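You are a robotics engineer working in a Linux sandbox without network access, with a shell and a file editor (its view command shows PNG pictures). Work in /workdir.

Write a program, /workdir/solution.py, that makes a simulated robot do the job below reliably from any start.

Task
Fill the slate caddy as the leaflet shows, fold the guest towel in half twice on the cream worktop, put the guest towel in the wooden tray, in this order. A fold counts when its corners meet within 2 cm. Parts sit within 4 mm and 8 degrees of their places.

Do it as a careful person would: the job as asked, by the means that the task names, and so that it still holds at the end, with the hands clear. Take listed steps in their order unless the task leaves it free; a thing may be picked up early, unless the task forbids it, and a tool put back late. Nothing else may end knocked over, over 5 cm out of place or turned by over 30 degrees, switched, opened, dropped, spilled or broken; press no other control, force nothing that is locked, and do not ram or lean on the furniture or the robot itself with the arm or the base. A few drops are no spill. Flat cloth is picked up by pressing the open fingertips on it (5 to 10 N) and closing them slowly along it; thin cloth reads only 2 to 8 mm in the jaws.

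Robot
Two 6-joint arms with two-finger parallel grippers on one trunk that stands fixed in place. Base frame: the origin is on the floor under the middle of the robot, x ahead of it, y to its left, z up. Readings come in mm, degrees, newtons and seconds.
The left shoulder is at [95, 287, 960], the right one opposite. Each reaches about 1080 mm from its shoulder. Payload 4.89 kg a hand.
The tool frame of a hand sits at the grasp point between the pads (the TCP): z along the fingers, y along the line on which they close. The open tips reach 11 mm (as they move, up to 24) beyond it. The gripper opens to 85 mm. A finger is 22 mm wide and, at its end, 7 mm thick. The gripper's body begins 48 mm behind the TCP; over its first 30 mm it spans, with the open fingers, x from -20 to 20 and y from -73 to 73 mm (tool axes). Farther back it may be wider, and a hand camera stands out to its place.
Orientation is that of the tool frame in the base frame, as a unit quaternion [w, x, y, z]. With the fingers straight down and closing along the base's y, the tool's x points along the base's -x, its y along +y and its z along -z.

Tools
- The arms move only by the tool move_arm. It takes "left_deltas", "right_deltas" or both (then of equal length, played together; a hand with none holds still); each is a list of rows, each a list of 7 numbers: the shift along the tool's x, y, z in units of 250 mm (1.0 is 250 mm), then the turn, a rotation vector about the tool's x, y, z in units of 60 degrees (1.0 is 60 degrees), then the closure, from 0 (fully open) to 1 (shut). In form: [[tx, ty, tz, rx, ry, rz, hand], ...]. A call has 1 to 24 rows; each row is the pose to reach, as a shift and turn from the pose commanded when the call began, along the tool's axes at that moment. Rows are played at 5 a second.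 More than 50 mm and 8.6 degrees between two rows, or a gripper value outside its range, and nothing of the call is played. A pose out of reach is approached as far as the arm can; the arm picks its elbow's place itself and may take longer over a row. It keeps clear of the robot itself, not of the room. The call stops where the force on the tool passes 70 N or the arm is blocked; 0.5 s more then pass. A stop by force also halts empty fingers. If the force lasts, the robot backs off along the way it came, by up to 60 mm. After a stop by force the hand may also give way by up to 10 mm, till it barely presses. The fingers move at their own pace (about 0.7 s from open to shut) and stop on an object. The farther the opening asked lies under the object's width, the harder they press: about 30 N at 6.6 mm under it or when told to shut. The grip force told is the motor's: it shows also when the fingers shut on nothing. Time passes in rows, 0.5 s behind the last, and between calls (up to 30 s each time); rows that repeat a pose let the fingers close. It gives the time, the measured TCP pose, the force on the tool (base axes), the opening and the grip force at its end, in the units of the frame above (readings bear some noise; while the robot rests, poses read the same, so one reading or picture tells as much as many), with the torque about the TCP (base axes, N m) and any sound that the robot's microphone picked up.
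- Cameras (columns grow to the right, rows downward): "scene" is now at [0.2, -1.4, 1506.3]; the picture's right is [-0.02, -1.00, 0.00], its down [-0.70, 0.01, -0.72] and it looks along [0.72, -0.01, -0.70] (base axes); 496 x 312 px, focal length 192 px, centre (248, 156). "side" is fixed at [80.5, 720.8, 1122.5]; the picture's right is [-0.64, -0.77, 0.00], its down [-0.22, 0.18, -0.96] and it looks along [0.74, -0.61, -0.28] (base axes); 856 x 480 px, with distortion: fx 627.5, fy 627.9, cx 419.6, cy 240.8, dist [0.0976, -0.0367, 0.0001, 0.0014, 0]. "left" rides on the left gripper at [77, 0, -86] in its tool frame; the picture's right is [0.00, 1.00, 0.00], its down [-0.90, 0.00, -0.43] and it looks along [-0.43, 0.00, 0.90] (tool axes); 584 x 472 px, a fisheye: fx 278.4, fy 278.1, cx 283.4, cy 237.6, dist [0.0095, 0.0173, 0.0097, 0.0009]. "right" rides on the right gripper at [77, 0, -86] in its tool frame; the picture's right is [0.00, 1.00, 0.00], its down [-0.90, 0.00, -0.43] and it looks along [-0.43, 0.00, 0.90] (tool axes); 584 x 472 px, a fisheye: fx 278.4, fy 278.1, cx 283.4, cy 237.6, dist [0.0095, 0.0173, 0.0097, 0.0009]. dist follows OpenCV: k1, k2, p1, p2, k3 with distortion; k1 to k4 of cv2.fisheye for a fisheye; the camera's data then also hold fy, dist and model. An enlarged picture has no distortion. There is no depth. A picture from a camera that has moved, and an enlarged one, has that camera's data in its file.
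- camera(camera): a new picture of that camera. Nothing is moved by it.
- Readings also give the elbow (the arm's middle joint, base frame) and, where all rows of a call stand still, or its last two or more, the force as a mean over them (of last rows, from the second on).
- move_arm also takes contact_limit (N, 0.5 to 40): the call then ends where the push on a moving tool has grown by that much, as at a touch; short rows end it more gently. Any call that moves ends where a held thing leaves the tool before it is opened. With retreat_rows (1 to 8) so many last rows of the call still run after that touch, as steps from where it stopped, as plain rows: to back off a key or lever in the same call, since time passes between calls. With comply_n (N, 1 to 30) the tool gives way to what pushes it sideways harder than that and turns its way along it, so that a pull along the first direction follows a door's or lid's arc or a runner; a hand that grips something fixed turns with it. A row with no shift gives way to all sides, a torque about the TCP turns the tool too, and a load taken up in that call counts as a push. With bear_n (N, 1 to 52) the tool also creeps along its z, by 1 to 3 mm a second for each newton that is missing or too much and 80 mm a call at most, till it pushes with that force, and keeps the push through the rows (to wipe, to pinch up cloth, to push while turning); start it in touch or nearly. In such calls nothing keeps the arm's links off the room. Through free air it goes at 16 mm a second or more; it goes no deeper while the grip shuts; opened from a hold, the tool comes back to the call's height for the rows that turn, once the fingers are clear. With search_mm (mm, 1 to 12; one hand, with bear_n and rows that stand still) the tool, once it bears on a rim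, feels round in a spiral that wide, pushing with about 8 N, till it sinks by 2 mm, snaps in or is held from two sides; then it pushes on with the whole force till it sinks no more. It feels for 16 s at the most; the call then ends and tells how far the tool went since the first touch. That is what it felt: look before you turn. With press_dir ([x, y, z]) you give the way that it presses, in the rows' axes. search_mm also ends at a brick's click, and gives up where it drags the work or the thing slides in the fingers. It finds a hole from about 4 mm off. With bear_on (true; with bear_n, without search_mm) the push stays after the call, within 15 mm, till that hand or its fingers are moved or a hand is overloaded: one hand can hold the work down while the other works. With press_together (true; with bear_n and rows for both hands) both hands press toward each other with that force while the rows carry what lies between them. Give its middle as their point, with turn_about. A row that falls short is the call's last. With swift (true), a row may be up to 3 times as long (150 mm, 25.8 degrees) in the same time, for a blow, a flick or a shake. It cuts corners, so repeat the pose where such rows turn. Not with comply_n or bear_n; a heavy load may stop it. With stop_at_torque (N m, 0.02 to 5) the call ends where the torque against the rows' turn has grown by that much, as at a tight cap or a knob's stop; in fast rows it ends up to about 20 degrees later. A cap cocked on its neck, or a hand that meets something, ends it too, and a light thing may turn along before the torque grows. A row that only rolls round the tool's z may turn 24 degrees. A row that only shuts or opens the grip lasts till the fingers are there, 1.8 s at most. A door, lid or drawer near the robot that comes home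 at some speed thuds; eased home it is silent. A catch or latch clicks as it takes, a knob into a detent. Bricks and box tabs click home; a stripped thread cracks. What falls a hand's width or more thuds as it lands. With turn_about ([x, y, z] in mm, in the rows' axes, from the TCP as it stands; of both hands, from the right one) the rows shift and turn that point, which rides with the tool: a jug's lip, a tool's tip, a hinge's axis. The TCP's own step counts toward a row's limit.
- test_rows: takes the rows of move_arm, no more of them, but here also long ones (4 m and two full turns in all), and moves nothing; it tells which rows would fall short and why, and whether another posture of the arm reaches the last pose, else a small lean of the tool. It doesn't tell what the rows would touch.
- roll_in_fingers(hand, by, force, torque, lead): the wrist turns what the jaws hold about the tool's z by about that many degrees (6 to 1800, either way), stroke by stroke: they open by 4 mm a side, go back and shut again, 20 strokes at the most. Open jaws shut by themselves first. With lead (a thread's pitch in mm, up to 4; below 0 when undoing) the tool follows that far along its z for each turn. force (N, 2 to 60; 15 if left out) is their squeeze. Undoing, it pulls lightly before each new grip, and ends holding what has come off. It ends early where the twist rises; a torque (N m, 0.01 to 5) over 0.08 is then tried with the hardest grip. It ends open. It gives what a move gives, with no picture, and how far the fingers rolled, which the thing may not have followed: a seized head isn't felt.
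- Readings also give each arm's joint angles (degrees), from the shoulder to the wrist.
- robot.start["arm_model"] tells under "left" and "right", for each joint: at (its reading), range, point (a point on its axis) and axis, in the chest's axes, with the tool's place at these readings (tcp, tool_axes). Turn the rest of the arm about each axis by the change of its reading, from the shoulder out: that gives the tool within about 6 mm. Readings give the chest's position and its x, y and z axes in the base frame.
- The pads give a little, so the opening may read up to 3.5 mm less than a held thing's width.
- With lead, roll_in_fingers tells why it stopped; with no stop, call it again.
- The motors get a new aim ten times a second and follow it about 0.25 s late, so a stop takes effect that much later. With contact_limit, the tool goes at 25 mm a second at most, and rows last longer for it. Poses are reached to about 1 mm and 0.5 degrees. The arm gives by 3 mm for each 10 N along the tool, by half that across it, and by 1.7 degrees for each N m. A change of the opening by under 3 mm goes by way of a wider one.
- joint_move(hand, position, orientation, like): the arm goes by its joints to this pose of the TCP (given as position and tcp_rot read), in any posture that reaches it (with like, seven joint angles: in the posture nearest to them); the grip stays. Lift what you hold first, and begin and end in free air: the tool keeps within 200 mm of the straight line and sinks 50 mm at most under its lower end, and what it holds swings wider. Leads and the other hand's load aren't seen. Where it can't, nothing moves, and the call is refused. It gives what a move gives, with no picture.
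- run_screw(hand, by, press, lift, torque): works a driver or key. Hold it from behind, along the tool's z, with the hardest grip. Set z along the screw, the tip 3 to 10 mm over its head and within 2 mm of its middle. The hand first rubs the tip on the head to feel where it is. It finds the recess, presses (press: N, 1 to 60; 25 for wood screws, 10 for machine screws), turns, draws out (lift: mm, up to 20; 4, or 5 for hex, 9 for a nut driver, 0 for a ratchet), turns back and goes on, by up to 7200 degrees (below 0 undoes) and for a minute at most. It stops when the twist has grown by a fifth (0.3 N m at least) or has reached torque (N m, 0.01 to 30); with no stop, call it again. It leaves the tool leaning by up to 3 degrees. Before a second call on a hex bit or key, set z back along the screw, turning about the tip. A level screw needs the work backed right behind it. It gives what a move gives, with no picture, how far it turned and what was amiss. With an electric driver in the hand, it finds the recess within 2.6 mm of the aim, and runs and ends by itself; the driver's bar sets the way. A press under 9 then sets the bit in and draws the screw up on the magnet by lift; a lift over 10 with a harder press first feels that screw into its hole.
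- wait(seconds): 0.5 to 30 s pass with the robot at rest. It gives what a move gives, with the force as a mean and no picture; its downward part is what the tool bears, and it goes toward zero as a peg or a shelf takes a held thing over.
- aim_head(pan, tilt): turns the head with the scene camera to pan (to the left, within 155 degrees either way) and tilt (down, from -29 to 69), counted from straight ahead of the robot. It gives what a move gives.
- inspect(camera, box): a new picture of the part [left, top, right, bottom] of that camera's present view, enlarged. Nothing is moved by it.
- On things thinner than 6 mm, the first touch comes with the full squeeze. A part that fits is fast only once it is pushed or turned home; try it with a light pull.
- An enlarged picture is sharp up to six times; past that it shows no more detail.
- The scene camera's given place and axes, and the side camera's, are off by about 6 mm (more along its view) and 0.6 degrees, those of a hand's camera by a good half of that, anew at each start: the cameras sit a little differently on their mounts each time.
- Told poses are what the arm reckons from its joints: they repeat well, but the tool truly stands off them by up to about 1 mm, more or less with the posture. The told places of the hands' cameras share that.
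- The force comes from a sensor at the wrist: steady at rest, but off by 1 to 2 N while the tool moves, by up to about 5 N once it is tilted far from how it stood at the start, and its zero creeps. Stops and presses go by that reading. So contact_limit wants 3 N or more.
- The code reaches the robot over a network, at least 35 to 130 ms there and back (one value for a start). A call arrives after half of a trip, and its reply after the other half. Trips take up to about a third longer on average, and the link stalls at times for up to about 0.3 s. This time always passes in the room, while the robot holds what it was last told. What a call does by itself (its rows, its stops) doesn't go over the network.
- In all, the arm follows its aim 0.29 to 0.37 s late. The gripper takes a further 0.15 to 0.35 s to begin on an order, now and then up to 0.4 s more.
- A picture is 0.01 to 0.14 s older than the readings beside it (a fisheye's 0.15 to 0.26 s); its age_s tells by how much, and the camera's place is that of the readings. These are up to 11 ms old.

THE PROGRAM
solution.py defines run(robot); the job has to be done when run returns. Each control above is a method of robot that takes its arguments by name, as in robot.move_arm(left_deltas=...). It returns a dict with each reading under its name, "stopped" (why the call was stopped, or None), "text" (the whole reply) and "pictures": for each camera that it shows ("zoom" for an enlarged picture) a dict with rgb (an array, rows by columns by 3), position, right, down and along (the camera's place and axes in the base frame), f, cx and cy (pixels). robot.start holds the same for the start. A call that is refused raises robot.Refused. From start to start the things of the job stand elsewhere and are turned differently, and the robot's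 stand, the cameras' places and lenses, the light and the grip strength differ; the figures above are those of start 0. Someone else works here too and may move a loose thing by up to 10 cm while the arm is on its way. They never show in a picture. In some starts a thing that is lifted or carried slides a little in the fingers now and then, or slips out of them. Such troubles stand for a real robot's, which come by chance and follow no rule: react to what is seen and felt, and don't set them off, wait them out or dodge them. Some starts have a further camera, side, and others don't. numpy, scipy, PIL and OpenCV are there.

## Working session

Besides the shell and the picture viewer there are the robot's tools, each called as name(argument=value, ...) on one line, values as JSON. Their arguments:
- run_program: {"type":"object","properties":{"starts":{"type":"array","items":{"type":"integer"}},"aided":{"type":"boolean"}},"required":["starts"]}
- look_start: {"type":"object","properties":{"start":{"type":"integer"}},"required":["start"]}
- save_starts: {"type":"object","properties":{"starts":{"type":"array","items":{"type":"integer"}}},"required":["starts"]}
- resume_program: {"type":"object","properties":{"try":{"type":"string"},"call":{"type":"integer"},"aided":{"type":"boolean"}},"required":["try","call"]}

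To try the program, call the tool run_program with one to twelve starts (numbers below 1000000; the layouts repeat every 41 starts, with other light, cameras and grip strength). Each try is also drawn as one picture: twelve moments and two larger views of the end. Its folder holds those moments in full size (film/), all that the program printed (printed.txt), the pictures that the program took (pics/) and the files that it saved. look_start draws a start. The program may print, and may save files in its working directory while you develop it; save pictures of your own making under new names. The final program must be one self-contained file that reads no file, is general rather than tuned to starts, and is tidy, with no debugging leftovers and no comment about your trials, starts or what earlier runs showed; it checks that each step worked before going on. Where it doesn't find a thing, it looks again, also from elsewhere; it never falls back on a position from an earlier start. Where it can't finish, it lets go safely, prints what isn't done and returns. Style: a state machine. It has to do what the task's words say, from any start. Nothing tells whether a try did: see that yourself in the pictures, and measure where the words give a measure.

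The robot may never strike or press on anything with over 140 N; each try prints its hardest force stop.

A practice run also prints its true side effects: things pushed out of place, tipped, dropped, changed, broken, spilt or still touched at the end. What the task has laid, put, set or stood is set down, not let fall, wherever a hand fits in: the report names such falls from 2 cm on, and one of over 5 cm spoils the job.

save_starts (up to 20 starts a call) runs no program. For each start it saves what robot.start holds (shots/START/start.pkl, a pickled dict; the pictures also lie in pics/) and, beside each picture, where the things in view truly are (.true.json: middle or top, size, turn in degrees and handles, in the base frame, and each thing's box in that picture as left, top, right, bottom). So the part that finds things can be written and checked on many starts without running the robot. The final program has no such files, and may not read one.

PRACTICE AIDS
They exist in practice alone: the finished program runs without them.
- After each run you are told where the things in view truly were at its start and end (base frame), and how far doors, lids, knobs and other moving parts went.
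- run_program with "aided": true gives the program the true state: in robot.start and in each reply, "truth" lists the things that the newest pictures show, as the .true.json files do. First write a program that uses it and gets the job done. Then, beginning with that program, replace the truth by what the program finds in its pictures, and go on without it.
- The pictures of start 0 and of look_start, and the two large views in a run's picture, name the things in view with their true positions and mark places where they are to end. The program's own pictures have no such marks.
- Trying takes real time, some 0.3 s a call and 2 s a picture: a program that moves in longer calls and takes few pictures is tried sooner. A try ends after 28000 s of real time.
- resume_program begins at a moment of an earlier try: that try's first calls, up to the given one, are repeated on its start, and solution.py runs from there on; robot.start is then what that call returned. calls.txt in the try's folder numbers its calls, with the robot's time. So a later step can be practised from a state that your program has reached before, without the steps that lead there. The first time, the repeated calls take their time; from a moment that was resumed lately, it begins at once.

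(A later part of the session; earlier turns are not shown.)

```bash
cd /workdir; cat dev/c_shapes.py dev/d_find.py
```

```text
# ----------------------------------------------------------------------------
# Shapes, and fitting them to the edges in pictures
# ----------------------------------------------------------------------------

def stroke(a, b, spacing=2.5):
    """Points along a straight edge, each followed by the edge's direction."""
    a, b = np.array(a, float), np.array(b, float)
    count = int(np.clip(dist(a, b) / spacing, 2, 40))
    points = a + (b - a) * np.linspace(0, 1, count + 2)[1:-1, None]
    return np.hstack([points, np.tile(unit(b - a), (count, 1))])


def ring(middle, radius, first=0.0, last=360.0, spacing=3.0):
    """Points along a level arc, each followed by the arc's direction."""
    count = max(2, int(np.radians(last - first) * radius / spacing))
    c, s = heading(first + (last - first) * (np.arange(count) + 0.5) / count)
    return np.column_stack([middle[0] + radius * c, middle[1] + radius * s, np.full(count, middle[2]), -s, c, 0 * c])


def box_edges(size, eye, rounding=0.0, creases=False):
    """The outline of a box with rounded edges that stands on the origin and, with creases, the edges within it."""
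    half, middle = size / 2 - rounding, UP * size[2] / 2
    strokes = []
    for k in range(3):
        i, j = (k + 1) % 3, (k + 2) % 3
        for side_i, side_j in ((-1, -1), (-1, 1), (1, -1), (1, 1)):
            faces = sum(side * (eye - middle)[axis] > half[axis] for side, axis in ((side_i, i), (side_j, j)))
            if faces == 1 or (faces == 2 and creases):
                ends, out = np.zeros((2, 3)), np.zeros(3)
                out[i], out[j] = side_i, side_j
                ends[:] = out * half
                ends[:, k] = -half[k], half[k]
                if faces == 1:
                    sideways = np.cross(ends[1] - ends[0], ends[0] + middle - eye)
                    out = sideways * np.sign(sideways @ out)
                strokes.append(stroke(*(ends + middle + rounding * unit(out))))
    return np.vstack(strokes)


class Thing:
    """A box-like thing. p is the middle of its foot, and the columns of R are its own axes."""

    def __init__(self, name, size, rounding=0.0):
        self.name, self.size, self.rounding = name, np.array(size, float), rounding
        self.p, self.R = None, np.eye(3)

    def world(self, points):
        return np.asarray(points) @ self.R.T + self.p

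    def own(self, points):
        return (np.asarray(points) - self.p) @ self.R

    @property
    def middle(self):
        return self.world([0, 0, self.size[2] / 2])

    @property
    def large(self):
        return self.size.max() > 150

    @property
    def standing(self):
        return self.R[2, 2] > 0.9

    def stances(self):
        """The ways in which it can rest on the table, as its axes."""
        on_side = turn([0, 90, 0])
        return [np.eye(3), on_side, on_side @ spin(90)]

    def rest(self, xy, R):
        """Puts it on the table with these axes and its middle over xy."""
        self.R = R
        self.p = at(xy, TABLE_Z + np.abs(R[2]) @ self.size / 2) - R[:, 2] * self.size[2] / 2

    def room(self, points):
        """How far these points are outside it."""
        beyond = np.abs(self.own(points) - UP * self.size[2] / 2) - self.size / 2
        return np.linalg.norm(np.maximum(beyond, 0), axis=-1) + np.minimum(beyond.max(axis=-1), 0)

    def hides(self, eye, points):
        """Whether it stands between the eye and each point."""
        half = self.size / 2 + 1.5
        start = self.own(eye) - UP * self.size[2] / 2
        way = self.own(points) - self.own(eye) + 1e-9
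        a, b = (-half - start) / way, (half - start) / way
        enter, leave = np.minimum(a, b).max(axis=-1), np.maximum(a, b).min(axis=-1)
        return (enter < leave) & (enter < 1) & (leave > 0)

    def edges(self, eye):
        """The edges that show from this eye, all in its own axes."""
        return box_edges(self.size, eye, self.rounding, creases=True)

    def inside(self):
        """Points that show its colour from all sides, in its own axes."""
        return self.size * np.mgrid[-0.3:0.31:0.6, -0.3:0.31:0.3, 0.3:0.71:0.2].reshape(3, -1).T


class Bottle(Thing):
    RADIUS, FOOT_RADIUS, CAP_RADIUS = 13.7, 13.0, 9.3
    LABEL, SHOULDER, CAP_FOOT = (25.3, 51.6), 61.0, 68.0

    def __init__(self, name):
        super().__init__(name, (2 * self.RADIUS, 2 * self.RADIUS, 81.0))

    def stances(self):
        return super().stances()[:2]

    def room(self, points):
        own = self.own(points)
        beyond = np.stack([np.linalg.norm(own[..., :2], axis=-1) - self.RADIUS,
                           np.abs(own[..., 2] - self.size[2] / 2) - self.size[2] / 2], axis=-1)
        return np.linalg.norm(np.maximum(beyond, 0), axis=-1) + np.minimum(beyond.max(axis=-1), 0)

    def hides(self, eye, points):
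        start = self.own(eye)
        way = self.own(points) - start + 1e-9
        square = np.sum(way[..., :2] ** 2, axis=-1)
        nearest = -(way[..., :2] @ start[:2]) / square
        hit = False
        for radius, top in ((self.RADIUS + 1.5, self.CAP_FOOT - 2), (self.CAP_RADIUS + 1.5, self.size[2] + 1.5)):
            chord = np.sqrt(np.maximum(nearest ** 2 - (start[:2] @ start[:2] - radius ** 2) / square, 0))
            a, b = -start[2] / way[..., 2], (top - start[2]) / way[..., 2]
            enter, leave = np.maximum(nearest - chord, np.minimum(a, b)), np.minimum(nearest + chord, np.maximum(a, b))
            hit = hit | ((enter < leave) & (enter < 1) & (leave > 0))
        return hit

    def edges(self, eye):
        facing, top = bearing(eye), self.size[2]
        half = np.degrees(np.arccos(min(1.0, self.RADIUS / np.linalg.norm(eye[:2]))))
        steep = np.degrees(np.arctan2(eye[2] - self.SHOULDER, np.linalg.norm(eye[:2])))
        parts = [ring((0, 0, top), self.CAP_RADIUS)] if steep > 0 else []
        if steep > 83:
            return np.vstack(parts + [ring((0, 0, self.SHOULDER), self.RADIUS)])
        parts += [ring((0, 0, z), radius, facing - half, facing + half) for z, radius in
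                  ((0.5, self.FOOT_RADIUS), (self.LABEL[0], self.RADIUS), (self.LABEL[1], self.RADIUS),
                   (self.CAP_FOOT, self.CAP_RADIUS))]
        for sign in (-1, 1):
            side = heading(facing + sign * half) * self.RADIUS
            parts += [stroke(at(side, low), at(side, high)) for low, high in
                      ((2, self.LABEL[0]), (self.LABEL[1], self.SHOULDER))]
            if steep > 55:
                parts.append(ring((0, 0, self.SHOULDER), self.RADIUS, *sorted(facing + sign * np.array([half, 125]))))
        return np.vstack(parts)

    def inside(self):
        return ring((0, 0, 60.0), 12.0, spacing=6.0)[:, :3]


class Caddy(Thing):
    """Its x runs from the round holes to the slots."""

    HOLES, HOLE_RADIUS = (22.0, -22.0, -66.0, -110.0), 14.6
    SLOTS = ((111.0, 19.5, 31.5), (65.0, 25.5, 47.5))
    FLOOR = 6.0

    def __init__(self):
        super().__init__("caddy", (270.0, 60.0, 26.0))
        self.load = []

    def stances(self):
        return [np.eye(3)]

    def seat(self, index):
        """Where the foot of a part belongs, counted from the slots, in its own axes."""
        return np.array([([x for x, _, _ in self.SLOTS] + list(self.HOLES))[index], 0, self.FLOOR])

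    def fill(self, seats):
        """Notes the parts that ride in it, given by their seats."""
        self.load = [copy(part) for part in seats.values()]
        for index, part in zip(seats, self.load):
            part.p, part.R = self.seat(index), np.eye(3)

    def edges(self, eye):
        top = self.size[2]
        parts = [box_edges(self.size, eye)] + [ring((x, 0, top), self.HOLE_RADIUS) for x in self.HOLES]
        for x, thick, wide in self.SLOTS:
            corners = [(x + a * thick / 2, b * wide / 2, top) for a, b in ((-1, -1), (1, -1), (1, 1), (-1, 1))]
            parts += [stroke(corners[k - 1], corners[k]) for k in range(4)]
        edges = np.vstack(parts)
        for part in self.load:
            edges = edges[~part.hides(eye, edges[:, :3])]
        return edges

    def inside(self):
        return np.mgrid[-120:121:30, -26:27:52, 24:25].reshape(3, -1).T


class Tray(Thing):
    FLOOR = 6.0

    def __init__(self):
        super().__init__("tray", (270.0, 190.0, 22.0))

    def stances(self):
        return [np.eye(3)]

    def edges(self, eye):
        rim, foot = box_edges(self.size, eye, 3.0), box_edges(self.size, eye, 5.5)
        return np.vstack([rim[rim[:, 2] > 15], foot[foot[:, 2] < 6]])


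class Leaflet(Thing):
    """A sheet that leans back, with a dark strip that shows the filled caddy from above."""

    STRIP, RINGS = ((-9.0, 30.0), (-193.0, 71.0)), (-116.0, -86.0, -56.0, -26.0)

    def __init__(self):
        super().__init__("leaflet", (193.0, 420.0, 265.0))

    def on_sheet(self, y, height):
        back, up = heading(62.0)
        return np.stack(np.broadcast_arrays(height * back - self.size[0] / 2, y, height * up), axis=-1)

    def stances(self):
        return [np.eye(3)]

    def room(self, points):
        return np.maximum(super().room(points), (self.own(points) - self.on_sheet(0, 0)) @ turn([0, -62, 0])[:, 2])

    def edges(self, eye):
        parts = []
        for (left, low), (right, high) in (self.STRIP, ((210.0, 5.0), (-210.0, 305.0))):
            corners = self.on_sheet(np.array([left, right, right, left]), np.array([low, low, high, high]))
            parts += [stroke(corners[k - 1], corners[k]) for k in range(4)]
        return np.vstack(parts)

    def inside(self):
        return self.on_sheet(np.array([-15.0, -71.0, -131.0, -187.0])[:, None], np.array([36.0, 65.0])).reshape(-1, 3)


class Worktop(Thing):
    """Only its front edge is measured."""

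    def __init__(self):
        super().__init__("worktop", (700.0, 1400.0, 30.0))

    @property
    def front(self):
        return self.p[0] - self.size[0] / 2

    def put_front(self, x):
        self.p = np.array([x + self.size[0] / 2, 0.0, TABLE_Z - self.size[2]])

    def edges(self, eye):
        x, z = -self.size[0] / 2, self.size[2]
        return np.vstack([stroke((x, y, z), (x, y + 250, z)) for y in (-500, -250, 0, 250)])


class Limbs:
    """An arm as something that hides things."""

    def __init__(self, hand, pose):
        self.p, self.radii = limbs(hand, pose) or (np.zeros((0, 3)), np.zeros(0))

    def hides(self, eye, points):
        balls, ways = self.p - eye, points - eye
        lengths = np.linalg.norm(ways, axis=1, keepdims=True)
        depths = np.clip(ways / lengths @ balls.T, 0, lengths)
        misses = np.sum(balls ** 2, axis=1) - 2 * depths * (ways / lengths @ balls.T) + depths ** 2
        return np.any((misses < self.radii ** 2) & (np.linalg.norm(balls, axis=1) > self.radii + 15), axis=1)


def normals(view, points, directions):
    """The normals of these edges in the picture, and how little each is foreshortened."""
    along = view.project(points + 0.5 * directions) - view.project(points - 0.5 * directions)
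    lengths = np.linalg.norm(along, axis=1) + 1e-9
    return along[:, ::-1] * (-1, 1) / lengths[:, None], lengths / lengths.max()


def doubled(vectors):
    x, y = vectors.T
    return np.column_stack([x * x - y * y, 2 * x * y])


def hidden(view, points, thing, others):
    """Which of these points of the thing lie behind something else."""
    screens = [other for other in [*others, *view.screens] if other is not thing and other.p is not None]
    return np.any([np.zeros(len(points), bool)] + [screen.hides(view.origin, points) for screen in screens], axis=0)


class Match:
    """The picture's edges that lie within reach (pixels) of a thing's edges."""

    def __init__(self, view, thing, reach, others=()):
        self.view, self.thing = view, thing
        edges = thing.edges(thing.own(view.origin))
        points = thing.world(edges[:, :3])
        pixels = view.project(points)
        open_to_view = view.shows(pixels) & ~hidden(view, points, thing, others)
        self.normals, self.lengths = normals(view, points, edges[:, 3:] @ thing.R.T)
        self.share_in_view = self.lengths[open_to_view].sum() / self.lengths.sum()
        self.points, pixels, self.normals, self.lengths = (
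            values[open_to_view] for values in (edges[:, :3], pixels, self.normals, self.lengths))
        steps = np.arange(-reach - 1.5, reach + 1.51, 0.5)
        sideways = self.normals[:, None, ::-1] * (1, -1)
        profiles = sum(view.sample(pixels[:, None] + steps[:, None] * self.normals[:, None] + k * sideways)
                       for k in (-1.5, 0, 1.5)) / 3
        slopes = np.linalg.norm(profiles[:, 4:] - profiles[:, :-4], axis=2) / (np.linalg.norm(profiles[:, 2:-2], axis=2).mean(axis=1, keepdims=True) + 30)
        peaks = (slopes[:, 1:-1] >= slopes[:, :-2]) & (slopes[:, 1:-1] >= slopes[:, 2:])
        steps = steps[3:-3]
        best = np.argmax(peaks * np.sqrt(slopes[:, 1:-1]) * np.exp(-0.5 * (steps / reach) ** 2), axis=1)
        rows = np.arange(len(best))
        before, peak, after = (slopes[rows, best + k] for k in range(3))
        offsets = steps[best] + 0.25 * (before - after) / np.minimum(before - 2 * peak + after, -1e-6)
        self.weights = self.lengths * peaks[rows, best] * np.clip((peak - 0.015) / 0.06, 0, 1)
        self.targets = pixels + np.where(self.weights > 0, offsets, 0)[:, None] * self.normals

    def misfit(self):
        return np.sum((self.view.project(self.thing.world(self.points)) - self.targets) * self.normals, axis=1)

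    def snugness(self):
        """The share of the edges in view that lie on the picture's to a fraction of a pixel."""
        return float(self.weights @ np.exp(-self.misfit() ** 2) / max(self.lengths.sum(), 10.0))

    def support(self):
        """The share of the edges in view that the picture bears out."""
        seen = self.view.sample(self.view.project(self.thing.world(self.points)), self.view.edge_field)
        borne_out = np.clip(np.sum(seen * doubled(self.normals), axis=1) / 0.5, -0.3, 1.0)
        return float(borne_out @ self.lengths / max(self.lengths.sum(), 10.0))


def fit(pairs, place, spread, reaches=(4.0, 2.5, 1.5, 1.5), others=()):
    """Finds the numbers x for which place(x) lays the things of the (view, thing) pairs on their edges.

    spread tells how large each number is expected to be. Returns x and the matches.
    """
    spread = np.asarray(spread, float)
    x = np.zeros(len(spread))

    def misfit(values):
        place(values)
        return np.concatenate([match.misfit() for match in matches])

    for reach in reaches:
        place(x)
        matches = [Match(view, thing, reach, others) for view, thing in pairs]
        strength = np.concatenate([match.weights for match in matches])
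        now = misfit(x)
        slopes = np.column_stack([(misfit(x + 0.01 * step) - now) / 0.01 for step in np.diag(spread)])
        change = np.zeros(len(x))
        for tolerance in reach * np.array([1.0, 0.7, 0.5, 0.35, 0.3, 0.3]):
            weights = strength / (1 + ((now + slopes @ change) / tolerance) ** 2) ** 2
            change = -np.linalg.solve((slopes.T * weights) @ slopes + np.eye(len(x)),
                                      (slopes.T * weights) @ now + x / spread)
        x = x + change * spread
    place(x)
    return x, matches


def refit(pairs, place, spread, others=()):
    """Like fit, for things that have moved little if at all: keeps the snuggest of a near and a far search."""
    best = (-1.0, None, None)
    for reaches in ((2.5, 1.5, 1.5), (6.0, 4.0, 2.5, 1.5, 1.5), (13.0, 9.0, 6.0, 3.0, 2.0, 1.5)):
        x, matches = fit(pairs, place, spread, reaches, others)
        snugness = np.mean([match.snugness() for match in matches])
        if snugness > best[0] + 0.01:
            best = (snugness, x, matches)
    place(best[1])
    return best[1:]


def slider(thing):
    """A function that slides the thing from where it rests now by (x, y, turn)."""
    middle, R = thing.middle[:2], thing.R
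    return lambda x: thing.rest(middle + x[:2], spin(x[2]) @ R)


# ----------------------------------------------------------------------------
# Finding things
# ----------------------------------------------------------------------------

SURE, LIKELY = 0.78, 0.6


def grown(mask, pixels):
    disc = cv2.getStructuringElement(cv2.MORPH_ELLIPSE, (2 * abs(pixels) + 1,) * 2)
    return (cv2.dilate if pixels > 0 else cv2.erode)(mask.astype(np.uint8), disc) > 0


def patches(mask, join=2):
    """The pixels (column, row) of each patch in a mask, the largest first."""
    labels, count = ndimage.label(grown(mask, join))
    sizes = np.bincount(labels[mask], minlength=count + 1)
    return [np.argwhere((labels == k) & mask)[:, ::-1] for k in np.argsort(-sizes)[:12] if k and sizes[k]]


def covered(view, things):
    """The pixels within the outlines of these things."""
    mask = np.zeros(view.rgb.shape[:2], np.uint8)
    for thing in things:
        outline = view.project(thing.world(thing.edges(thing.own(view.origin))[:, :3]))
        cv2.fillConvexPoly(mask, cv2.convexHull(np.clip(outline, -2000, 4000).astype(np.int32)), 1)
    return grown(mask, 3)


def hints(view, thing, others):
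    """Patches of pixels that hint at the thing's place: its colour or, for the soap, corners on the bare worktop."""
    known = [other for other in others if other is not thing and other.p is not None]
    colour = view.coloured(thing.name) & view.work_area
    if thing.name != "soap":
        colour &= ~covered(view, [other for other in known if TINTS[other.name] == TINTS[thing.name]])
        return patches(grown(grown(colour, -1), 1), join=3 if thing.large else 5)[:8]
    field = view.edge_field * (grown(grown(colour, 1), -3) & ~covered(view, known))[..., None]
    strength = np.linalg.norm(field, axis=2, keepdims=True)
    radius = 14 / view.grain(view.on_level(view.middle, TABLE_Z + 40))
    corners = (cv2.GaussianBlur(strength ** 2, (0, 0), radius)
               - np.linalg.norm(cv2.GaussianBlur(field * strength, (0, 0), radius), axis=2))
    peaks = np.argwhere((corners == ndimage.maximum_filter(corners, int(3 * radius))) & (corners > 0.01))
    return [peak[None, ::-1] for peak in sorted(peaks, key=lambda peak: -corners[tuple(peak)])[:8]]


def search(view, field, colour, thing, spot, turns, step):
    """Tries the thing at these orientations all round a spot. Returns the best (score, xy, axes) for each."""
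    shifts = np.mgrid[-42:43:step, -42:43:step, 0:1].reshape(3, -1).T[:, None]
    guesses = []
    for R in turns:
        thing.rest(spot, R)
        thing.rest(2 * spot - thing.world(thing.inside()).mean(axis=0)[:2], R)
        edges = thing.edges(thing.own(view.origin))
        edges = edges[::max(1, len(edges) // 50)]
        points = thing.world(edges[:, :3])
        ways, lengths = normals(view, points, edges[:, 3:] @ R.T)
        scores = np.sum(view.sample(view.project(points + shifts), field) * doubled(ways), axis=2) @ lengths
        filled = view.sample(view.project(thing.world(thing.inside()) + shifts), colour).mean(axis=1)
        scores *= np.minimum(filled + 0.2, 0.7) / (0.7 * lengths.sum())
        guesses.append((scores.max(), (thing.middle + shifts[scores.argmax(), 0])[:2], R))
    return sorted(guesses, key=lambda guess: -guess[0])


def likeness(view, thing, others):
    """How much of the thing's inside has its colour, counting what is in view."""
    points = thing.world(thing.inside())
    pixels = view.project(points)
    open_to_view = view.shows(pixels) & ~hidden(view, points, thing, others)
    colour = view.sample(pixels[open_to_view], view.coloured(thing.name).astype(np.float32))
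    return float((colour.sum() + 0.5) / (len(colour) + 1))


def follow(views, thing, others, fitter=refit, least=0.15):
    """Fits the thing from where it is thought to rest. Returns how well the views bear it out, up to 1.

    The mark is lowered where less than the share least of the thing is in view.
    """
    twist = 1e-3 if isinstance(thing, Bottle) and thing.standing else 5.0
    _, matches = fitter([(view, thing) for view in views], slider(thing), (5.0, 5.0, twist), others=others)
    shares = np.array([match.share_in_view for match in matches])
    marks = [match.support() * min(1.0, 0.2 + likeness(match.view, thing, others) / 0.4) for match in matches]
    return float(shares @ marks / max(shares.sum(), least))


def orientations(thing, stance, spots):
    """The orientations to try; a large thing lies nearly along the spots of its colour."""
    if thing.large:
        _, sides, angle = cv2.minAreaRect(spots)
        angle += 90 * ((sides[1] > sides[0]) != (thing.size[1] > thing.size[0]))
        yaws = [angle + flip + off for flip in (0, 180) for off in np.arange(-6, 7, 1.5) if 100 < max(sides) < 500]
    elif isinstance(thing, Bottle):
        yaws = [0.0] if stance[2, 2] > 0.9 else np.arange(0, 360, 8)
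    else:
        yaws = np.arange(0, 180, 7.5)
    return [spin(yaw) @ stance for yaw in yaws]


def guesses(view, thing, others, way):
    """Likely places (xy, axes) of the thing, a few for each hint; its x points roughly along way, if that is given."""
    colour = view.coloured(thing.name).astype(np.float32)
    clues = hints(view, thing, others)
    if thing.p is not None and view.shows(view.project(thing.middle)):
        clues.insert(0, view.project(thing.world(thing.inside())))
    for pixels in clues:
        found = []
        for stance in thing.stances():
            thing.rest((0, 0), stance)
            level = thing.world(thing.inside())[:, 2].mean()
            spots = view.on_level(pixels, level)[:, :2].astype(np.float32)
            spot = np.array(cv2.minAreaRect(spots)[0])
            grain = view.grain(at(spot, level))
            step = max(2.5, 1.5 * grain)
            field = cv2.GaussianBlur(view.edge_field, (0, 0), 0.3 * step / grain)
            turns = [R for R in orientations(thing, stance, spots) if way is None or R[:, 0] @ way > 0]
            best = search(view, field, colour, thing, spot, turns, step)
            found += [(xy, R) for score, xy, R in best[:12 if thing.large else 4] if score > 0.15]
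        yield found


def find(views, thing, others, way=None):
    """Seeks the thing all over the views and leaves it at the best place. Returns how sure that is, up to 1."""
    best, sure = (0.0, thing.p, thing.R), 0.0
    for view in views:
        _, thing.p, thing.R = best
        for places in guesses(view, thing, others, way):
            for xy, R in places:
                thing.rest(xy, R)
                trust = follow(views, thing, others, fit, least=0.5)
                merit = trust * (1.0 if thing.standing else 0.85)
                if merit > best[0]:
                    best, sure = (merit, thing.p, thing.R), trust
            if sure > 0.85:
                break
    _, thing.p, thing.R = best
    return sure


def track(views, thing, others):
    """Fits the thing where it was or, if it is not there, seeks it. Returns how sure its place is."""
    before = thing.p, thing.R
    best = (follow(views, thing, others, least=0.4) if thing.p is not None else 0.0, thing.p, thing.R)
    if best[0] < (0.93 if thing.large else SURE):
        thing.p, thing.R = before
        trust = find(views, thing, others, thing.R[:, 0] if thing.large and thing.p is not None else None)
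        if trust > best[0] + 0.02:
            best = (trust, thing.p, thing.R)
    thing.p, thing.R = best[1:] if best[0] >= LIKELY else before
    return best[0]


def worktop_area(view):
    """The corners of the part of the worktop that is within the work area."""
    grid = np.mgrid[500:1000:2, WORK_AREA[0, 1]:WORK_AREA[1, 1]:2, TABLE_Z:TABLE_Z + 1][..., 0].transpose(1, 2, 0)
    pixels = view.project(grid)
    bare = view.shows(pixels) & (view.sample(pixels, view.coloured("worktop").astype(np.float32)) > 0.5)
    cells = patches(grown(grown(bare, -3), 3), join=0)
    if not cells or len(cells[0]) < 40000:
        raise Trouble("the worktop is not in view")
    x, y = grid[cells[0][:, 1], cells[0][:, 0], :2].T
    return np.array([[np.percentile(x, 1.5) - 5, y.min()], [WORK_AREA[1, 0], y.max()]])


def mosaic(pictures):
    """Joins enlarged pictures that were taken from one place."""
    scale = np.array([pictures[0]["f"] / picture["f"] for picture in pictures])
    corners = -scale[:, None] * [(picture["cx"], picture["cy"]) for picture in pictures]
    sizes = scale[:, None] * [picture["rgb"].shape[1::-1] for picture in pictures]
    low = corners.min(axis=0)
    size = np.floor((corners + sizes).max(axis=0) - low).astype(int)
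    rgb = np.zeros((size[1], size[0], 3), np.uint8)
    for picture, k, corner in zip(pictures, scale, corners):
        shift = corner - low + (k - 1) / 2
        cv2.warpAffine(picture["rgb"], np.array([[k, 0, shift[0]], [0, k, shift[1]]]), tuple(size), rgb,
                       cv2.INTER_NEAREST if k == 1 and not np.any(shift % 1) else cv2.INTER_LINEAR, cv2.BORDER_TRANSPARENT)
    return dict(pictures[0], rgb=rgb, cx=-low[0], cy=-low[1])


class Eyes:
    """Takes pictures as views."""

    def __init__(self, robot, arms):
        self.robot, self.arms = robot, arms
        self.cameras = {name: Camera() for name in ("scene", *HANDS)}
        self.wide, self.area = None, WORK_AREA

    def view(self, camera, picture):
        screens = [Limbs(hand, self.arms.measured(hand)) for hand in HANDS]
        return View(self.cameras[camera], picture, screens, self.area)

    def hand(self, hand):
        return self.view(hand, self.robot.camera(camera=hand)["pictures"][hand])

    def aim_head(self, pan, tilt):
        self.robot.aim_head(pan=pan, tilt=tilt)
        self.wide = self.view("scene", self.robot.camera(camera="scene")["pictures"]["scene"])

    def enlarge(self, middle, width):
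        size = self.wide.size * min(1.0, max(width / self.wide.size[0], 1 / 6))
        low = np.clip(middle - size / 2, 0, self.wide.size - size).astype(int)
        box = [*low.tolist(), *(low + size.astype(int)).tolist()]
        return self.robot.inspect(camera="scene", box=box)["pictures"]["zoom"]

    def zoom(self, p, width):
        """The head's view of a place, so many mm wide."""
        depth = (p - self.wide.origin) @ self.wide.axes[:, 2]
        return self.view("scene", self.enlarge(self.wide.project(p), width * self.wide.focal[0] / depth))

    def worktop(self):
        """The head's view of the whole work area."""
        width = 0.62 * self.wide.focal[0]
        right, left = (self.wide.project([700.0, y, TABLE_Z + 40]) for y in WORK_AREA[:, 1])
        row = self.wide.project([830.0, 0.0, TABLE_Z + 20])[1]
        columns = np.linspace(left[0] + width / 2, right[0] - width / 2, int((right[0] - left[0]) / (width - 4)) + 1)
        return self.view("scene", mosaic([self.enlarge(np.array([column, row]), width) for column in columns]))
```

```bash
cd /workdir; cat dev/f_grip.py dev/g_caddy.py
```

```text
# ----------------------------------------------------------------------------
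# Choosing how to hold a part
# ----------------------------------------------------------------------------

HOVER = 85.0
TRAVEL_Z = 925.0


def hand_points(pose):
    """Points on the outside of the fingers, the gripper's body and its camera."""
    half = pose.gap / 2
    points = [(a * wide, side * (half + b * thick), z)
              for z, wide, thick in ((tip_length(pose.gap), 11, 7), (8, 11, 8), (-4, 11, 10), (-16, 11, 16),
                                     (-30, 14, 26), (-48, 20, 33))
              for a in (-1, 0, 1) for b in (0, 0.5, 1) for side in (-1, 1)]
    points += [(x, y, z) for x in (-20, 20) for y in range(-60, 61, 20) for z in (-48, -75)]
    points += [(*(42 * heading(angle)), z) for angle in range(0, 360, 30) for z in (-90, -130, -170)]
    points += [CAMERA_ON_HAND + (x, y, z) for x in (-20, 0, 20) for y in (-20, 0, 20) for z in (-20, 8)]
    return np.array(points) @ pose.R.T + pose.p


def room_for(pose, things):
    """The least distance from the hand to the worktop and to these things."""
    points = hand_points(pose)
    return min([points[:, 2].min() - TABLE_Z] + [thing.room(points).min() for thing in things])


class Grip:
    """How a part lies in the hand: its foot p and its axes R in the tool's frame."""

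    def __init__(self, part, height, pitch, flat=False):
        self.R = (spin(90 * flat) @ turn([0, pitch, 0]) @ FINGERS_DOWN).T
        self.p = -self.R @ (UP * height)
        self.width = part.size[0 if flat else 1]

    def hand_pose(self, hand, p, R):
        """The pose at which the hand holds the part with its foot at p and with the axes R."""
        tool = R @ self.R.T
        pose = Pose.from_matrix(p - tool @ self.p, tool, min(self.width + 17, FULL_OPENING))
        return pose.but(yaw=unwound(hand, pose.p, pose.yaw))

    def carry(self, part, pose):
        part.p, part.R = pose.p + pose.R @ self.p, pose.R @ self.R


def like_axes(part, R):
    """The axes that leave the part looking as it does with R."""
    return [R @ spin(twist) for twist in range(0, 360, 15 if isinstance(part, Bottle) else 180)]


def best_axes(hand, grip, p, choices, things):
    """Of these axes for a part at p, those at which the hand is most at ease: (cost, axes)."""
    best = (np.inf, None)
    for R in choices:
        pose = grip.hand_pose(hand, p, R)
        cost = np.linalg.norm(pose.lean) / 8 + (abs(pose.yaw - outward(hand, pose.p)) / 100) ** 2
        if cost < best[0] and abs(pose.R[2, 1]) < 0.05 and reachable(hand, pose, pose.moved(UP * HOVER)):
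            room = min(room_for(pose.moved(UP * rise), things) for rise in (0, 20, 40))
            cost += max(0.0, 9 - room) ** 2 / 8
            if room > 2.5 and cost < best[0]:
                best = (cost, R)
    return best


def plan_grip(hand, part, goal, goal_choices, things, flat=False):
    """The best way to take the part to the goal: (cost, grip, its axes here)."""
    best = (np.inf, None, None)
    high, low = min(part.size[2] - 8, 56.0), min(part.size[2] - 16, 48.0)
    for pitch in sorted(range(-90, 91, 5), key=abs):
        for height in (high, low):
            extra = 0.5 * (height == low)
            if abs(pitch) / 8 + extra >= best[0]:
                continue
            grip = Grip(part, height, pitch, flat)
            there, _ = best_axes(hand, grip, goal, goal_choices, things)
            if there + extra < best[0]:
                here, axes = best_axes(hand, grip, part.p, like_axes(part, part.R), things)
                if here + there + extra < best[0]:
                    best = (here + there + extra, grip, axes)
    return best


# ----------------------------------------------------------------------------
# States: surveying the worktop and filling the caddy
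# ----------------------------------------------------------------------------

PARK = {"left": Pose([300, 740, 1060], 50), "right": Pose([330, -660, 1060], -30)}
FILLER = "left"


class Scene:
    """What is known of the things, and the means to learn more and to move."""

    def __init__(self, robot):
        self.robot, self.arms = robot, Arms(robot)
        self.eyes = Eyes(robot, self.arms)
        self.caddy, self.tray, self.leaflet, self.worktop = Caddy(), Tray(), Leaflet(), Worktop()
        self.parts = [Thing("dental kit", (18, 30, 85), 0.5), Thing("soap", (24, 46, 60), 1.5),
                      *map(Bottle, ("shower gel", "lotion", "conditioner", "shampoo"))]
        self.seated = []
        self.cloth = np.zeros((1, 3))

    def things(self, *but):
        """The rigid things whose places are known."""
        return [thing for thing in (self.caddy, self.tray, self.leaflet, *self.parts)
                if thing.p is not None and thing not in but]

    def seat(self, part):
        """Where the part's foot belongs."""
        return self.caddy.world(self.caddy.seat(self.parts.index(part)))

    def settle_seated(self):
        self.caddy.fill({self.parts.index(part): part for part in self.seated})
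        for part in self.seated:
            part.p, part.R = self.seat(part), self.caddy.R

    def track_caddy(self, views):
        """Seeks the caddy in views that show most of it."""
        trust = track(views, self.caddy, self.things(*self.seated))
        self.settle_seated()
        note('track caddy',trust,S.err(self.caddy)) #dev
        return trust > SURE

    def follow_caddy(self, view):
        """Measures the caddy in a close view. Returns whether it is still about where it was."""
        before = self.caddy.p, self.caddy.R
        trust = follow([view], self.caddy, self.things(*self.seated), least=0.1)
        note(' caddy',trust,'moved',dist(before[0],self.caddy.p),S.err(self.caddy)) #dev
        if trust < 0.88:
            self.caddy.p, self.caddy.R = before
        self.settle_seated()
        return trust >= 0.88

    def travel(self, goals, z=TRAVEL_Z, **options):
        """Moves hands to their goals over the tops of the things, and lets them come to rest."""
        ways = {}
        for hand, goal in goals.items():
            now = self.arms.aim[hand]
            ways[hand] = [within_reach(hand, pose.lifted(max(pose.p[2], z))) for pose in (now, goal)] + [goal]
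        stopped = self.arms.move(ways, hold=2, **options)
        if stopped:
            raise Trouble(stopped)

    def park(self, *hands):
        self.travel({hand: PARK[hand].but(gap=self.arms.aim[hand].gap) for hand in hands or HANDS}, z=1000)


class Survey(Scene):
    def survey(self):
        """Finds the caddy and the tray with the head."""
        self.park()
        self.eyes.aim_head(pan=0, tilt=42)
        view = self.eyes.worktop()
        self.eyes.area = worktop_area(view)
        for thing in (self.caddy, self.tray):
            trust = find([view], thing, self.things())
            note('coarse',thing.name,trust,S.err(thing)) #dev
            if trust < 0.35:
                thing.p = None
                self.look_around(thing)
        return self.calibrate_hands

    def look_around(self, thing):
        """Seeks a thing with the hands' cameras, from one place after another."""
        for hand, x, y, yaw in (("left", 760, 480, 0), ("left", 760, 220, 0), ("right", 760, -60, 0),
                                ("right", 760, -360, 0), ("left", 800, 330, 70), ("left", 800, 400, -70)):
            self.park(*(other for other in HANDS if other != hand))
            self.travel({hand: within_reach(hand, Pose([x, y, 1000], yaw))})
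            before = thing.p, thing.R
            trust = find([self.eyes.hand(hand)], thing, self.things())
            note('look_around',thing.name,trust,S.err(thing)) #dev
            if trust > SURE:
                return
            thing.p, thing.R = before
        thing.p = None
        raise Trouble(f"the {thing.name} is nowhere to be seen")

    def calibrate_hands(self):
        """Learns how each hand's camera sits from several views of the caddy or the tray."""
        targets = {"left": self.caddy, "right": self.tray}
        views = {hand: [] for hand in HANDS}
        for dx, dy, z, yaw in ((-10, 0, 1000, 0), (-20, -30, 910, -80), (-10, 0, 930, 0), (-20, 30, 910, 80)):
            self.travel({hand: within_reach(hand, Pose(at(thing.middle[:2] + (dx, dy), z), yaw))
                         for hand, thing in targets.items()}, z=z)
            for hand, thing in targets.items():
                views[hand].append(self.eyes.hand(hand))
                if len(views[hand]) == 1:
                    find(views[hand], thing, self.things())
        for hand, thing in targets.items():
            camera, slide = self.eyes.cameras[hand], slider(thing)

            def place(x):
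                slide(x[:3])
                camera.error = x[3:]

            _, matches = fit([(view, thing) for view in views[hand]], place, [4, 4, 1] + [4] * 3 + [0.4] * 3,
                          (12, 7, 4, 2, 1.5, 1.5))
            note('cal',hand,camera.error,[m.support() for m in matches],S.err(thing)) #dev
            if min(match.support() for match in matches) < LIKELY:
                camera.error = np.zeros(6)
                return self.survey
        self.measure_front(views["left"][:1] + views["right"])
        return self.calibrate_head

    def measure_front(self, views):
        """Finds the worktop's front edge, which shows against the floor from above."""
        def support(x):
            self.worktop.put_front(x)
            return sum(Match(view, self.worktop, 1.5).support() for view in views)

        rough = max(np.arange(-25.0, 60.0, 1.5) + self.eyes.area[0, 0], key=support)
        fit([(view, self.worktop) for view in views], lambda x: self.worktop.put_front(rough + x[0]), [3.0], (2, 1.5))
        self.eyes.area = np.array([[self.worktop.front, self.eyes.area[0, 1]], self.eyes.area[1]])
        note('front',self.worktop.front) #dev

    def calibrate_head(self):
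        """Learns how the head's camera sits from what the hands have measured."""
        self.park()
        view, camera = self.eyes.worktop(), self.eyes.cameras["scene"]
        known = (self.caddy, self.tray)
        places = [(thing.p, thing.R) for thing in known]
        for thing in known:
            find([view], thing, [], thing.R[:, 0])
        seen = view.project(np.vstack([thing.world(thing.inside()) for thing in known]))
        for thing, place in zip(known, places):
            thing.p, thing.R = place
        points, spread = np.vstack([thing.world(thing.inside()) for thing in known]), np.repeat([7.0, 0.6], 3)

        def misfit(x):
            camera.error = x
            return np.r_[(view.project(points) - seen).ravel() / 4, x / spread]

        rough = least_squares(misfit, np.zeros(6)).x
        _, matches = fit([(view, thing) for thing in (*known, self.worktop)],
                      lambda x: setattr(camera, "error", rough + x), spread, (6, 4, 2, 1.5, 1.5))
        note('cal head',camera.error,[m.support() for m in matches]) #dev
        if min(match.support() for match in matches[:2]) < LIKELY:
            camera.error = np.zeros(6)
            return self.survey
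        self.read_leaflet(view)
        self.note_parts(view)
        return self.choose_part

    def read_leaflet(self, view):
        """Puts the bottles in the order that the leaflet's strip shows, counted from the slots."""
        if find([view], self.leaflet, self.things()) < 0.4:
            self.look_around(self.leaflet)
        close = self.eyes.zoom(self.leaflet.world(self.leaflet.on_sheet(-60, 80)), 420)
        trust = track([close], self.leaflet, self.things())
        around = 7.5 * heading(np.arange(0, 360, 20))
        rings = [self.leaflet.world(self.leaflet.on_sheet(y + around[0], 50.5 + around[1])) for y in Leaflet.RINGS]
        tints = [unit(close.sample(close.project(points), close.tints)[:, :2].mean(axis=0)) for points in rings]
        self.parts[2:] = max(permutations(self.parts[2:]), key=lambda order: sum(
            unit(TINTS[part.name]) @ tint for part, tint in zip(order, tints)))
        note('leaflet',trust,S.err(self.leaflet),[p.name for p in self.parts[2:]],[unit(TINTS[p.name])@t for p,t in zip(self.parts[2:],tints)]) #dev

    def note_parts(self, view):
        """Updates the places of the cloth and of the parts that are not in the caddy; the pale soap comes last."""
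        for pixels in patches(view.coloured("towel") & view.work_area)[:1]:
            self.cloth = view.on_level(pixels[::20], TABLE_Z + 15)
        for part in sorted(self.parts, key=lambda part: part.name == "soap"):
            if part not in self.seated:
                trust = track([view], part, self.things())
                note(' part',part.name,trust,S.err(part)) #dev
                if trust < LIKELY:
                    part.p = None


class Filling(Survey):
    RIM = 20.0
    grip = axes = spot = None

    @property
    def part(self):
        """The part whose turn it is."""
        return next((part for part in self.parts if part not in self.seated), None)

    def take_stock(self):
        """Looks over the whole worktop again."""
        self.park()
        view = self.eyes.worktop()
        S.keep('stock',view) #dev
        if not self.track_caddy([view]):
            self.look_around(self.caddy)
            self.settle_seated()
        self.note_parts(view)
        return self.choose_part

    def choose_part(self):
        if self.part is None:
            return self.check_caddy
        if self.part.p is None:
            self.look_around(self.part)
        return self.pick_part

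    def plan(self):
        """Chooses a grip that takes the part to its seat or, failing that, to a spot from which to take it anew."""
        part, others = self.part, self.things(self.part)
        cost, self.grip, axes = plan_grip(FILLER, part, self.seat(part), like_axes(part, self.caddy.R), others)
        if self.grip is None:
            spot, ways = self.free_spot()
            cost, self.grip, axes = min((plan_grip(FILLER, part, spot, ways, others, flat) for flat in (False, True)),
                                        key=lambda plan: plan[0])
            note('via spot',spot) #dev
        if self.grip is None:
            raise Trouble(f"there is no way to take the {part.name}")
        pose = self.grip.hand_pose(FILLER, part.p, axes)
        note('plan',part.name,cost,'lean',pose.lean,'yaw',pose.yaw) #dev
        return pose

    def free_spot(self):
        """A spot on the bare worktop, in easy reach and far from the things, and the ways to stand there."""
        (front, _), (_, left) = self.eyes.area
        spots = np.mgrid[front + 70:840:15, 50:left - 80:15, TABLE_Z:TABLE_Z + 1].reshape(3, -1).T
        room = np.min([thing.room(spots) for thing in self.things(self.part)]
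                      + [cdist(spots, self.cloth).min(axis=1)], axis=0)
        spot = spots[np.argmax(np.minimum(room, 110) - 0.05 * np.abs(spots[:, 0] - 740))]
        return spot, [spin(outward(FILLER, spot) + yaw) for yaw in range(0, 360, 30)]

    def hover(self):
        """Brings the hand over the part till a picture from there shows it in place. Returns the pose to grip it."""
        part = self.part
        for _ in range(4):
            self.travel({FILLER: self.plan().moved(UP * HOVER)})
            view, planned = self.eyes.hand(FILLER), part.middle
            trust = track([view], part, self.things())
            note('hover',trust,'moved',dist(part.middle,planned),S.err(part)); S.keep('hover '+part.name,view,trust<0.85 or dist(part.middle,planned)>10) #dev
            if trust < LIKELY:
                break
            if dist(part.middle, planned) < 10:
                pose, now = self.plan(), self.arms.aim[FILLER]
                if dist(pose.p[:2], now.p[:2]) < 10 and abs(pose.yaw - now.yaw) < 35:
                    return pose
        part.p = None
        return None

    def pick_part(self):
        arms, pose = self.arms, self.hover()
        if pose is None:
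            return self.take_stock
        arms.move({FILLER: [pose.moved(UP * 70), pose.moved(UP * 58)]})
        if arms.move({FILLER: pose}, contact_limit=4):
            note('pick touched',arms.aim[FILLER].p-pose.p,S.err(self.part)) #dev
            arms.move({FILLER: pose.moved(UP * HOVER)})
            return self.take_stock
        arms.move({FILLER: pose.but(gap=0)})
        note('closed',arms.width(FILLER),arms.force(FILLER),'off',arms.aim[FILLER].p-pose.p,S.err(self.part)) #dev
        if not self.holding():
            arms.move({FILLER: pose})
            arms.move({FILLER: pose.moved(UP * HOVER)})
            return self.take_stock
        stopped = arms.move({FILLER: [pose.but(gap=0).moved(UP * rise) for rise in (8, HOVER)]}, step=30, hold=1)
        return self.carry_part if self.holding() and not stopped else self.recover_part

    def holding(self):
        return -5 < self.arms.width(FILLER) - self.grip.width < 2.5

    def carried_to(self, p, R):
        return self.grip.hand_pose(FILLER, p, R).but(gap=0)

    def over_seat(self, height):
        return self.carried_to(self.seat(self.part) + UP * height, self.caddy.R @ self.axes)

    def height_over_seat(self):
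        self.grip.carry(self.part, self.arms.measured(FILLER))
        return self.part.p[2] - self.seat(self.part)[2]

    def carry_part(self):
        """Takes the held part over its seat, if the grip allows it to go in."""
        part = self.part
        _, R = best_axes(FILLER, self.grip, self.seat(part), like_axes(part, self.caddy.R), self.things(part))
        if R is None:
            return self.stand_part
        self.axes = self.caddy.R.T @ R
        self.travel({FILLER: within_reach(FILLER, self.over_seat(100))})
        return self.insert_part

    def check_grip(self, view, may_slide=True):
        """Measures how the part lies between the fingers, where it may have slid and turned."""
        part, grip, pose = self.part, self.grip, self.arms.measured(FILLER)
        p, R = grip.p, grip.R
        ways = np.array([np.cross([0, 1, 0], R[:, 2]), [0, 1, 0], R[:, 2]])

        def place(x):
            swing = turn([0, x[3], 0])
            grip.p, grip.R = swing @ (p + x[:3] @ ways), swing @ R
            grip.carry(part, pose)

        x, (match,) = refit([(view, part)], place, (2.0, 0.3, 0.001, 3.0), self.things())
        best = (match.snugness() + 0.08, match.support(), x)
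        for slide in (-3.0, -8.0, -15.0) if may_slide else ():
            start = np.array([0, 0, slide, 0])
            x, (match,) = refit([(view, part)], lambda x: place(start + x), (3.0, 0.5, 4.0, 6.0), self.things())
            if slide + x[2] < -1.5 and match.snugness() > best[0]:
                best = (match.snugness(), match.support(), start + x)
        place(best[2])
        note(' in hand',best[2],best[1],best[0],'err',S.err(part)) #dev
        return best[1] > 0.5

    def line_up(self, may_slide=True):
        """Measures the caddy and the held part. Returns the state that deals with what is amiss, or None."""
        if not self.holding():
            return self.recover_part
        self.grip.carry(self.part, self.arms.measured(FILLER))
        view = self.eyes.hand(FILLER)
        S.keep('insert '+self.part.name,view,True) #dev
        if not self.check_grip(view, may_slide):
            return self.stand_part
        return None if self.follow_caddy(view) else self.seek_caddy

    def seek_caddy(self):
        """Takes the held part out of the head's view and finds the caddy again."""
        (front, _), (_, left) = self.eyes.area
        now = self.arms.aim[FILLER]
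        aside = Pose([front + 90, min(left - 70, 620), TRAVEL_Z], 0, (0, 0), now.gap)
        self.travel({FILLER: aside})
        self.grip.carry(self.part, self.arms.measured(FILLER))
        view = self.eyes.worktop()
        S.keep('seek caddy',view) #dev
        if not self.holding():
            return self.recover_part
        return self.carry_part if self.track_caddy([view]) else self.stand_part

    def insert_part(self):
        """Lines the part up by eye and lowers it; from the rim it lines it up anew, and at last it feels its way."""
        arms = self.arms
        for height in (self.RIM + 14, self.RIM + 3):
            remedy = self.line_up()
            if remedy:
                return remedy
            arms.move({FILLER: self.over_seat(height)}, step=25, hold=2)
        for attempt in range(3):
            arms.move({FILLER: self.over_seat(-7)}, contact_limit=5)
            if attempt and self.height_over_seat() > 7:
                press = (arms.aim[FILLER].R.T @ -UP).tolist()
                arms.move({FILLER: arms.aim[FILLER]}, rows=3, bear_n=8, search_mm=4, press_dir=press)
            height = self.height_over_seat()
            note('down',self.part.p-self.seat(self.part),arms.force(FILLER),S.err(self.part)) #dev
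            if height < 7 or not self.holding():
                return self.release_part
            on_rim = abs(height - self.RIM) < 6
            if on_rim:
                self.grip.p = self.grip.p + self.grip.R[:, 2] * (self.RIM - 0.3 - height)
            remedy = self.line_up(may_slide=not on_rim)
            arms.move({FILLER: arms.aim[FILLER].moved(UP * (self.RIM + 3 - min(height, self.RIM)))})
            if remedy:
                return remedy
            arms.move({FILLER: self.over_seat(self.RIM + 3)}, hold=2)
        return self.stand_part

    def let_go(self):
        pose = self.arms.aim[FILLER].but(gap=min(self.grip.width + 14, FULL_OPENING))
        self.arms.move({FILLER: pose})
        self.arms.move({FILLER: pose.moved(UP * 45)}, step=30)
        self.arms.move({FILLER: within_reach(FILLER, pose.moved(UP * HOVER))}, hold=2)

    def is_seated(self, view, part):
        """Whether the view shows the part upright in its seat."""
        seat, R = self.seat(part), self.caddy.R

        def place(x):
            part.p, part.R = seat + x[:3], turn([x[3], x[4], 0]) @ R

        x, matches = refit([(view, part)], place, (0.5, 0.5, 3.0, 1.0, 1.0), self.things())
        note(' seated?',part.name,x,matches[0].support(),matches[0].share_in_view,likeness(view,part,self.things()),S.err(part)) #dev
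        return (matches[0].support() > LIKELY and likeness(view, part, self.things()) > 0.25
                and np.linalg.norm(x[:3]) < 4.5 and np.hypot(*x[3:]) < 6)

    def release_part(self):
        part = self.part
        self.let_go()
        self.seated.append(part)
        self.settle_seated()
        view = self.eyes.hand(FILLER)
        S.keep('seated '+part.name,view,True) #dev
        self.follow_caddy(view)
        good = self.is_seated(view, part)
        if not good:
            self.seated.remove(part)
            part.p = None
        self.settle_seated()
        return self.choose_part if good else self.take_stock

    def stand_part(self):
        """Stands the part on a free spot, to take it anew."""
        part, (spot, ways) = self.part, self.free_spot()
        _, R = best_axes(FILLER, self.grip, spot, ways, self.things(part))
        if R is None:
            raise Trouble(f"there is no way to put the {part.name} down")
        self.travel({FILLER: self.carried_to(spot + UP * 60, R)})
        if not self.holding():
            return self.recover_part
        self.check_grip(self.eyes.hand(FILLER))
        self.arms.move({FILLER: self.carried_to(spot + UP * 35, R)})
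        self.arms.move({FILLER: self.carried_to(spot - UP * 10, R)}, contact_limit=4)
        part.rest(spot[:2], R)
        self.let_go()
        return self.take_stock

    def recover_part(self):
        """Goes on after a mishap: with the part if it is still held, else by looking for it."""
        self.arms.wait(1.0)
        now = self.arms.aim[FILLER]
        note('RECOVER',self.arms.width(FILLER),self.part and S.err(self.part)) #dev
        self.arms.move({FILLER: within_reach(FILLER, now.lifted(max(now.p[2], 880)))}, step=25)
        return self.carry_part if self.grip and self.holding() and now.gap == 0 else self.take_stock

    def check_caddy(self):
        self.park()
        view = self.eyes.worktop(); S.keep('final',view) #dev
        self.track_caddy([view]) #dev
        for part in self.parts: self.is_seated(view, part); self.settle_seated() #dev
        return None
```

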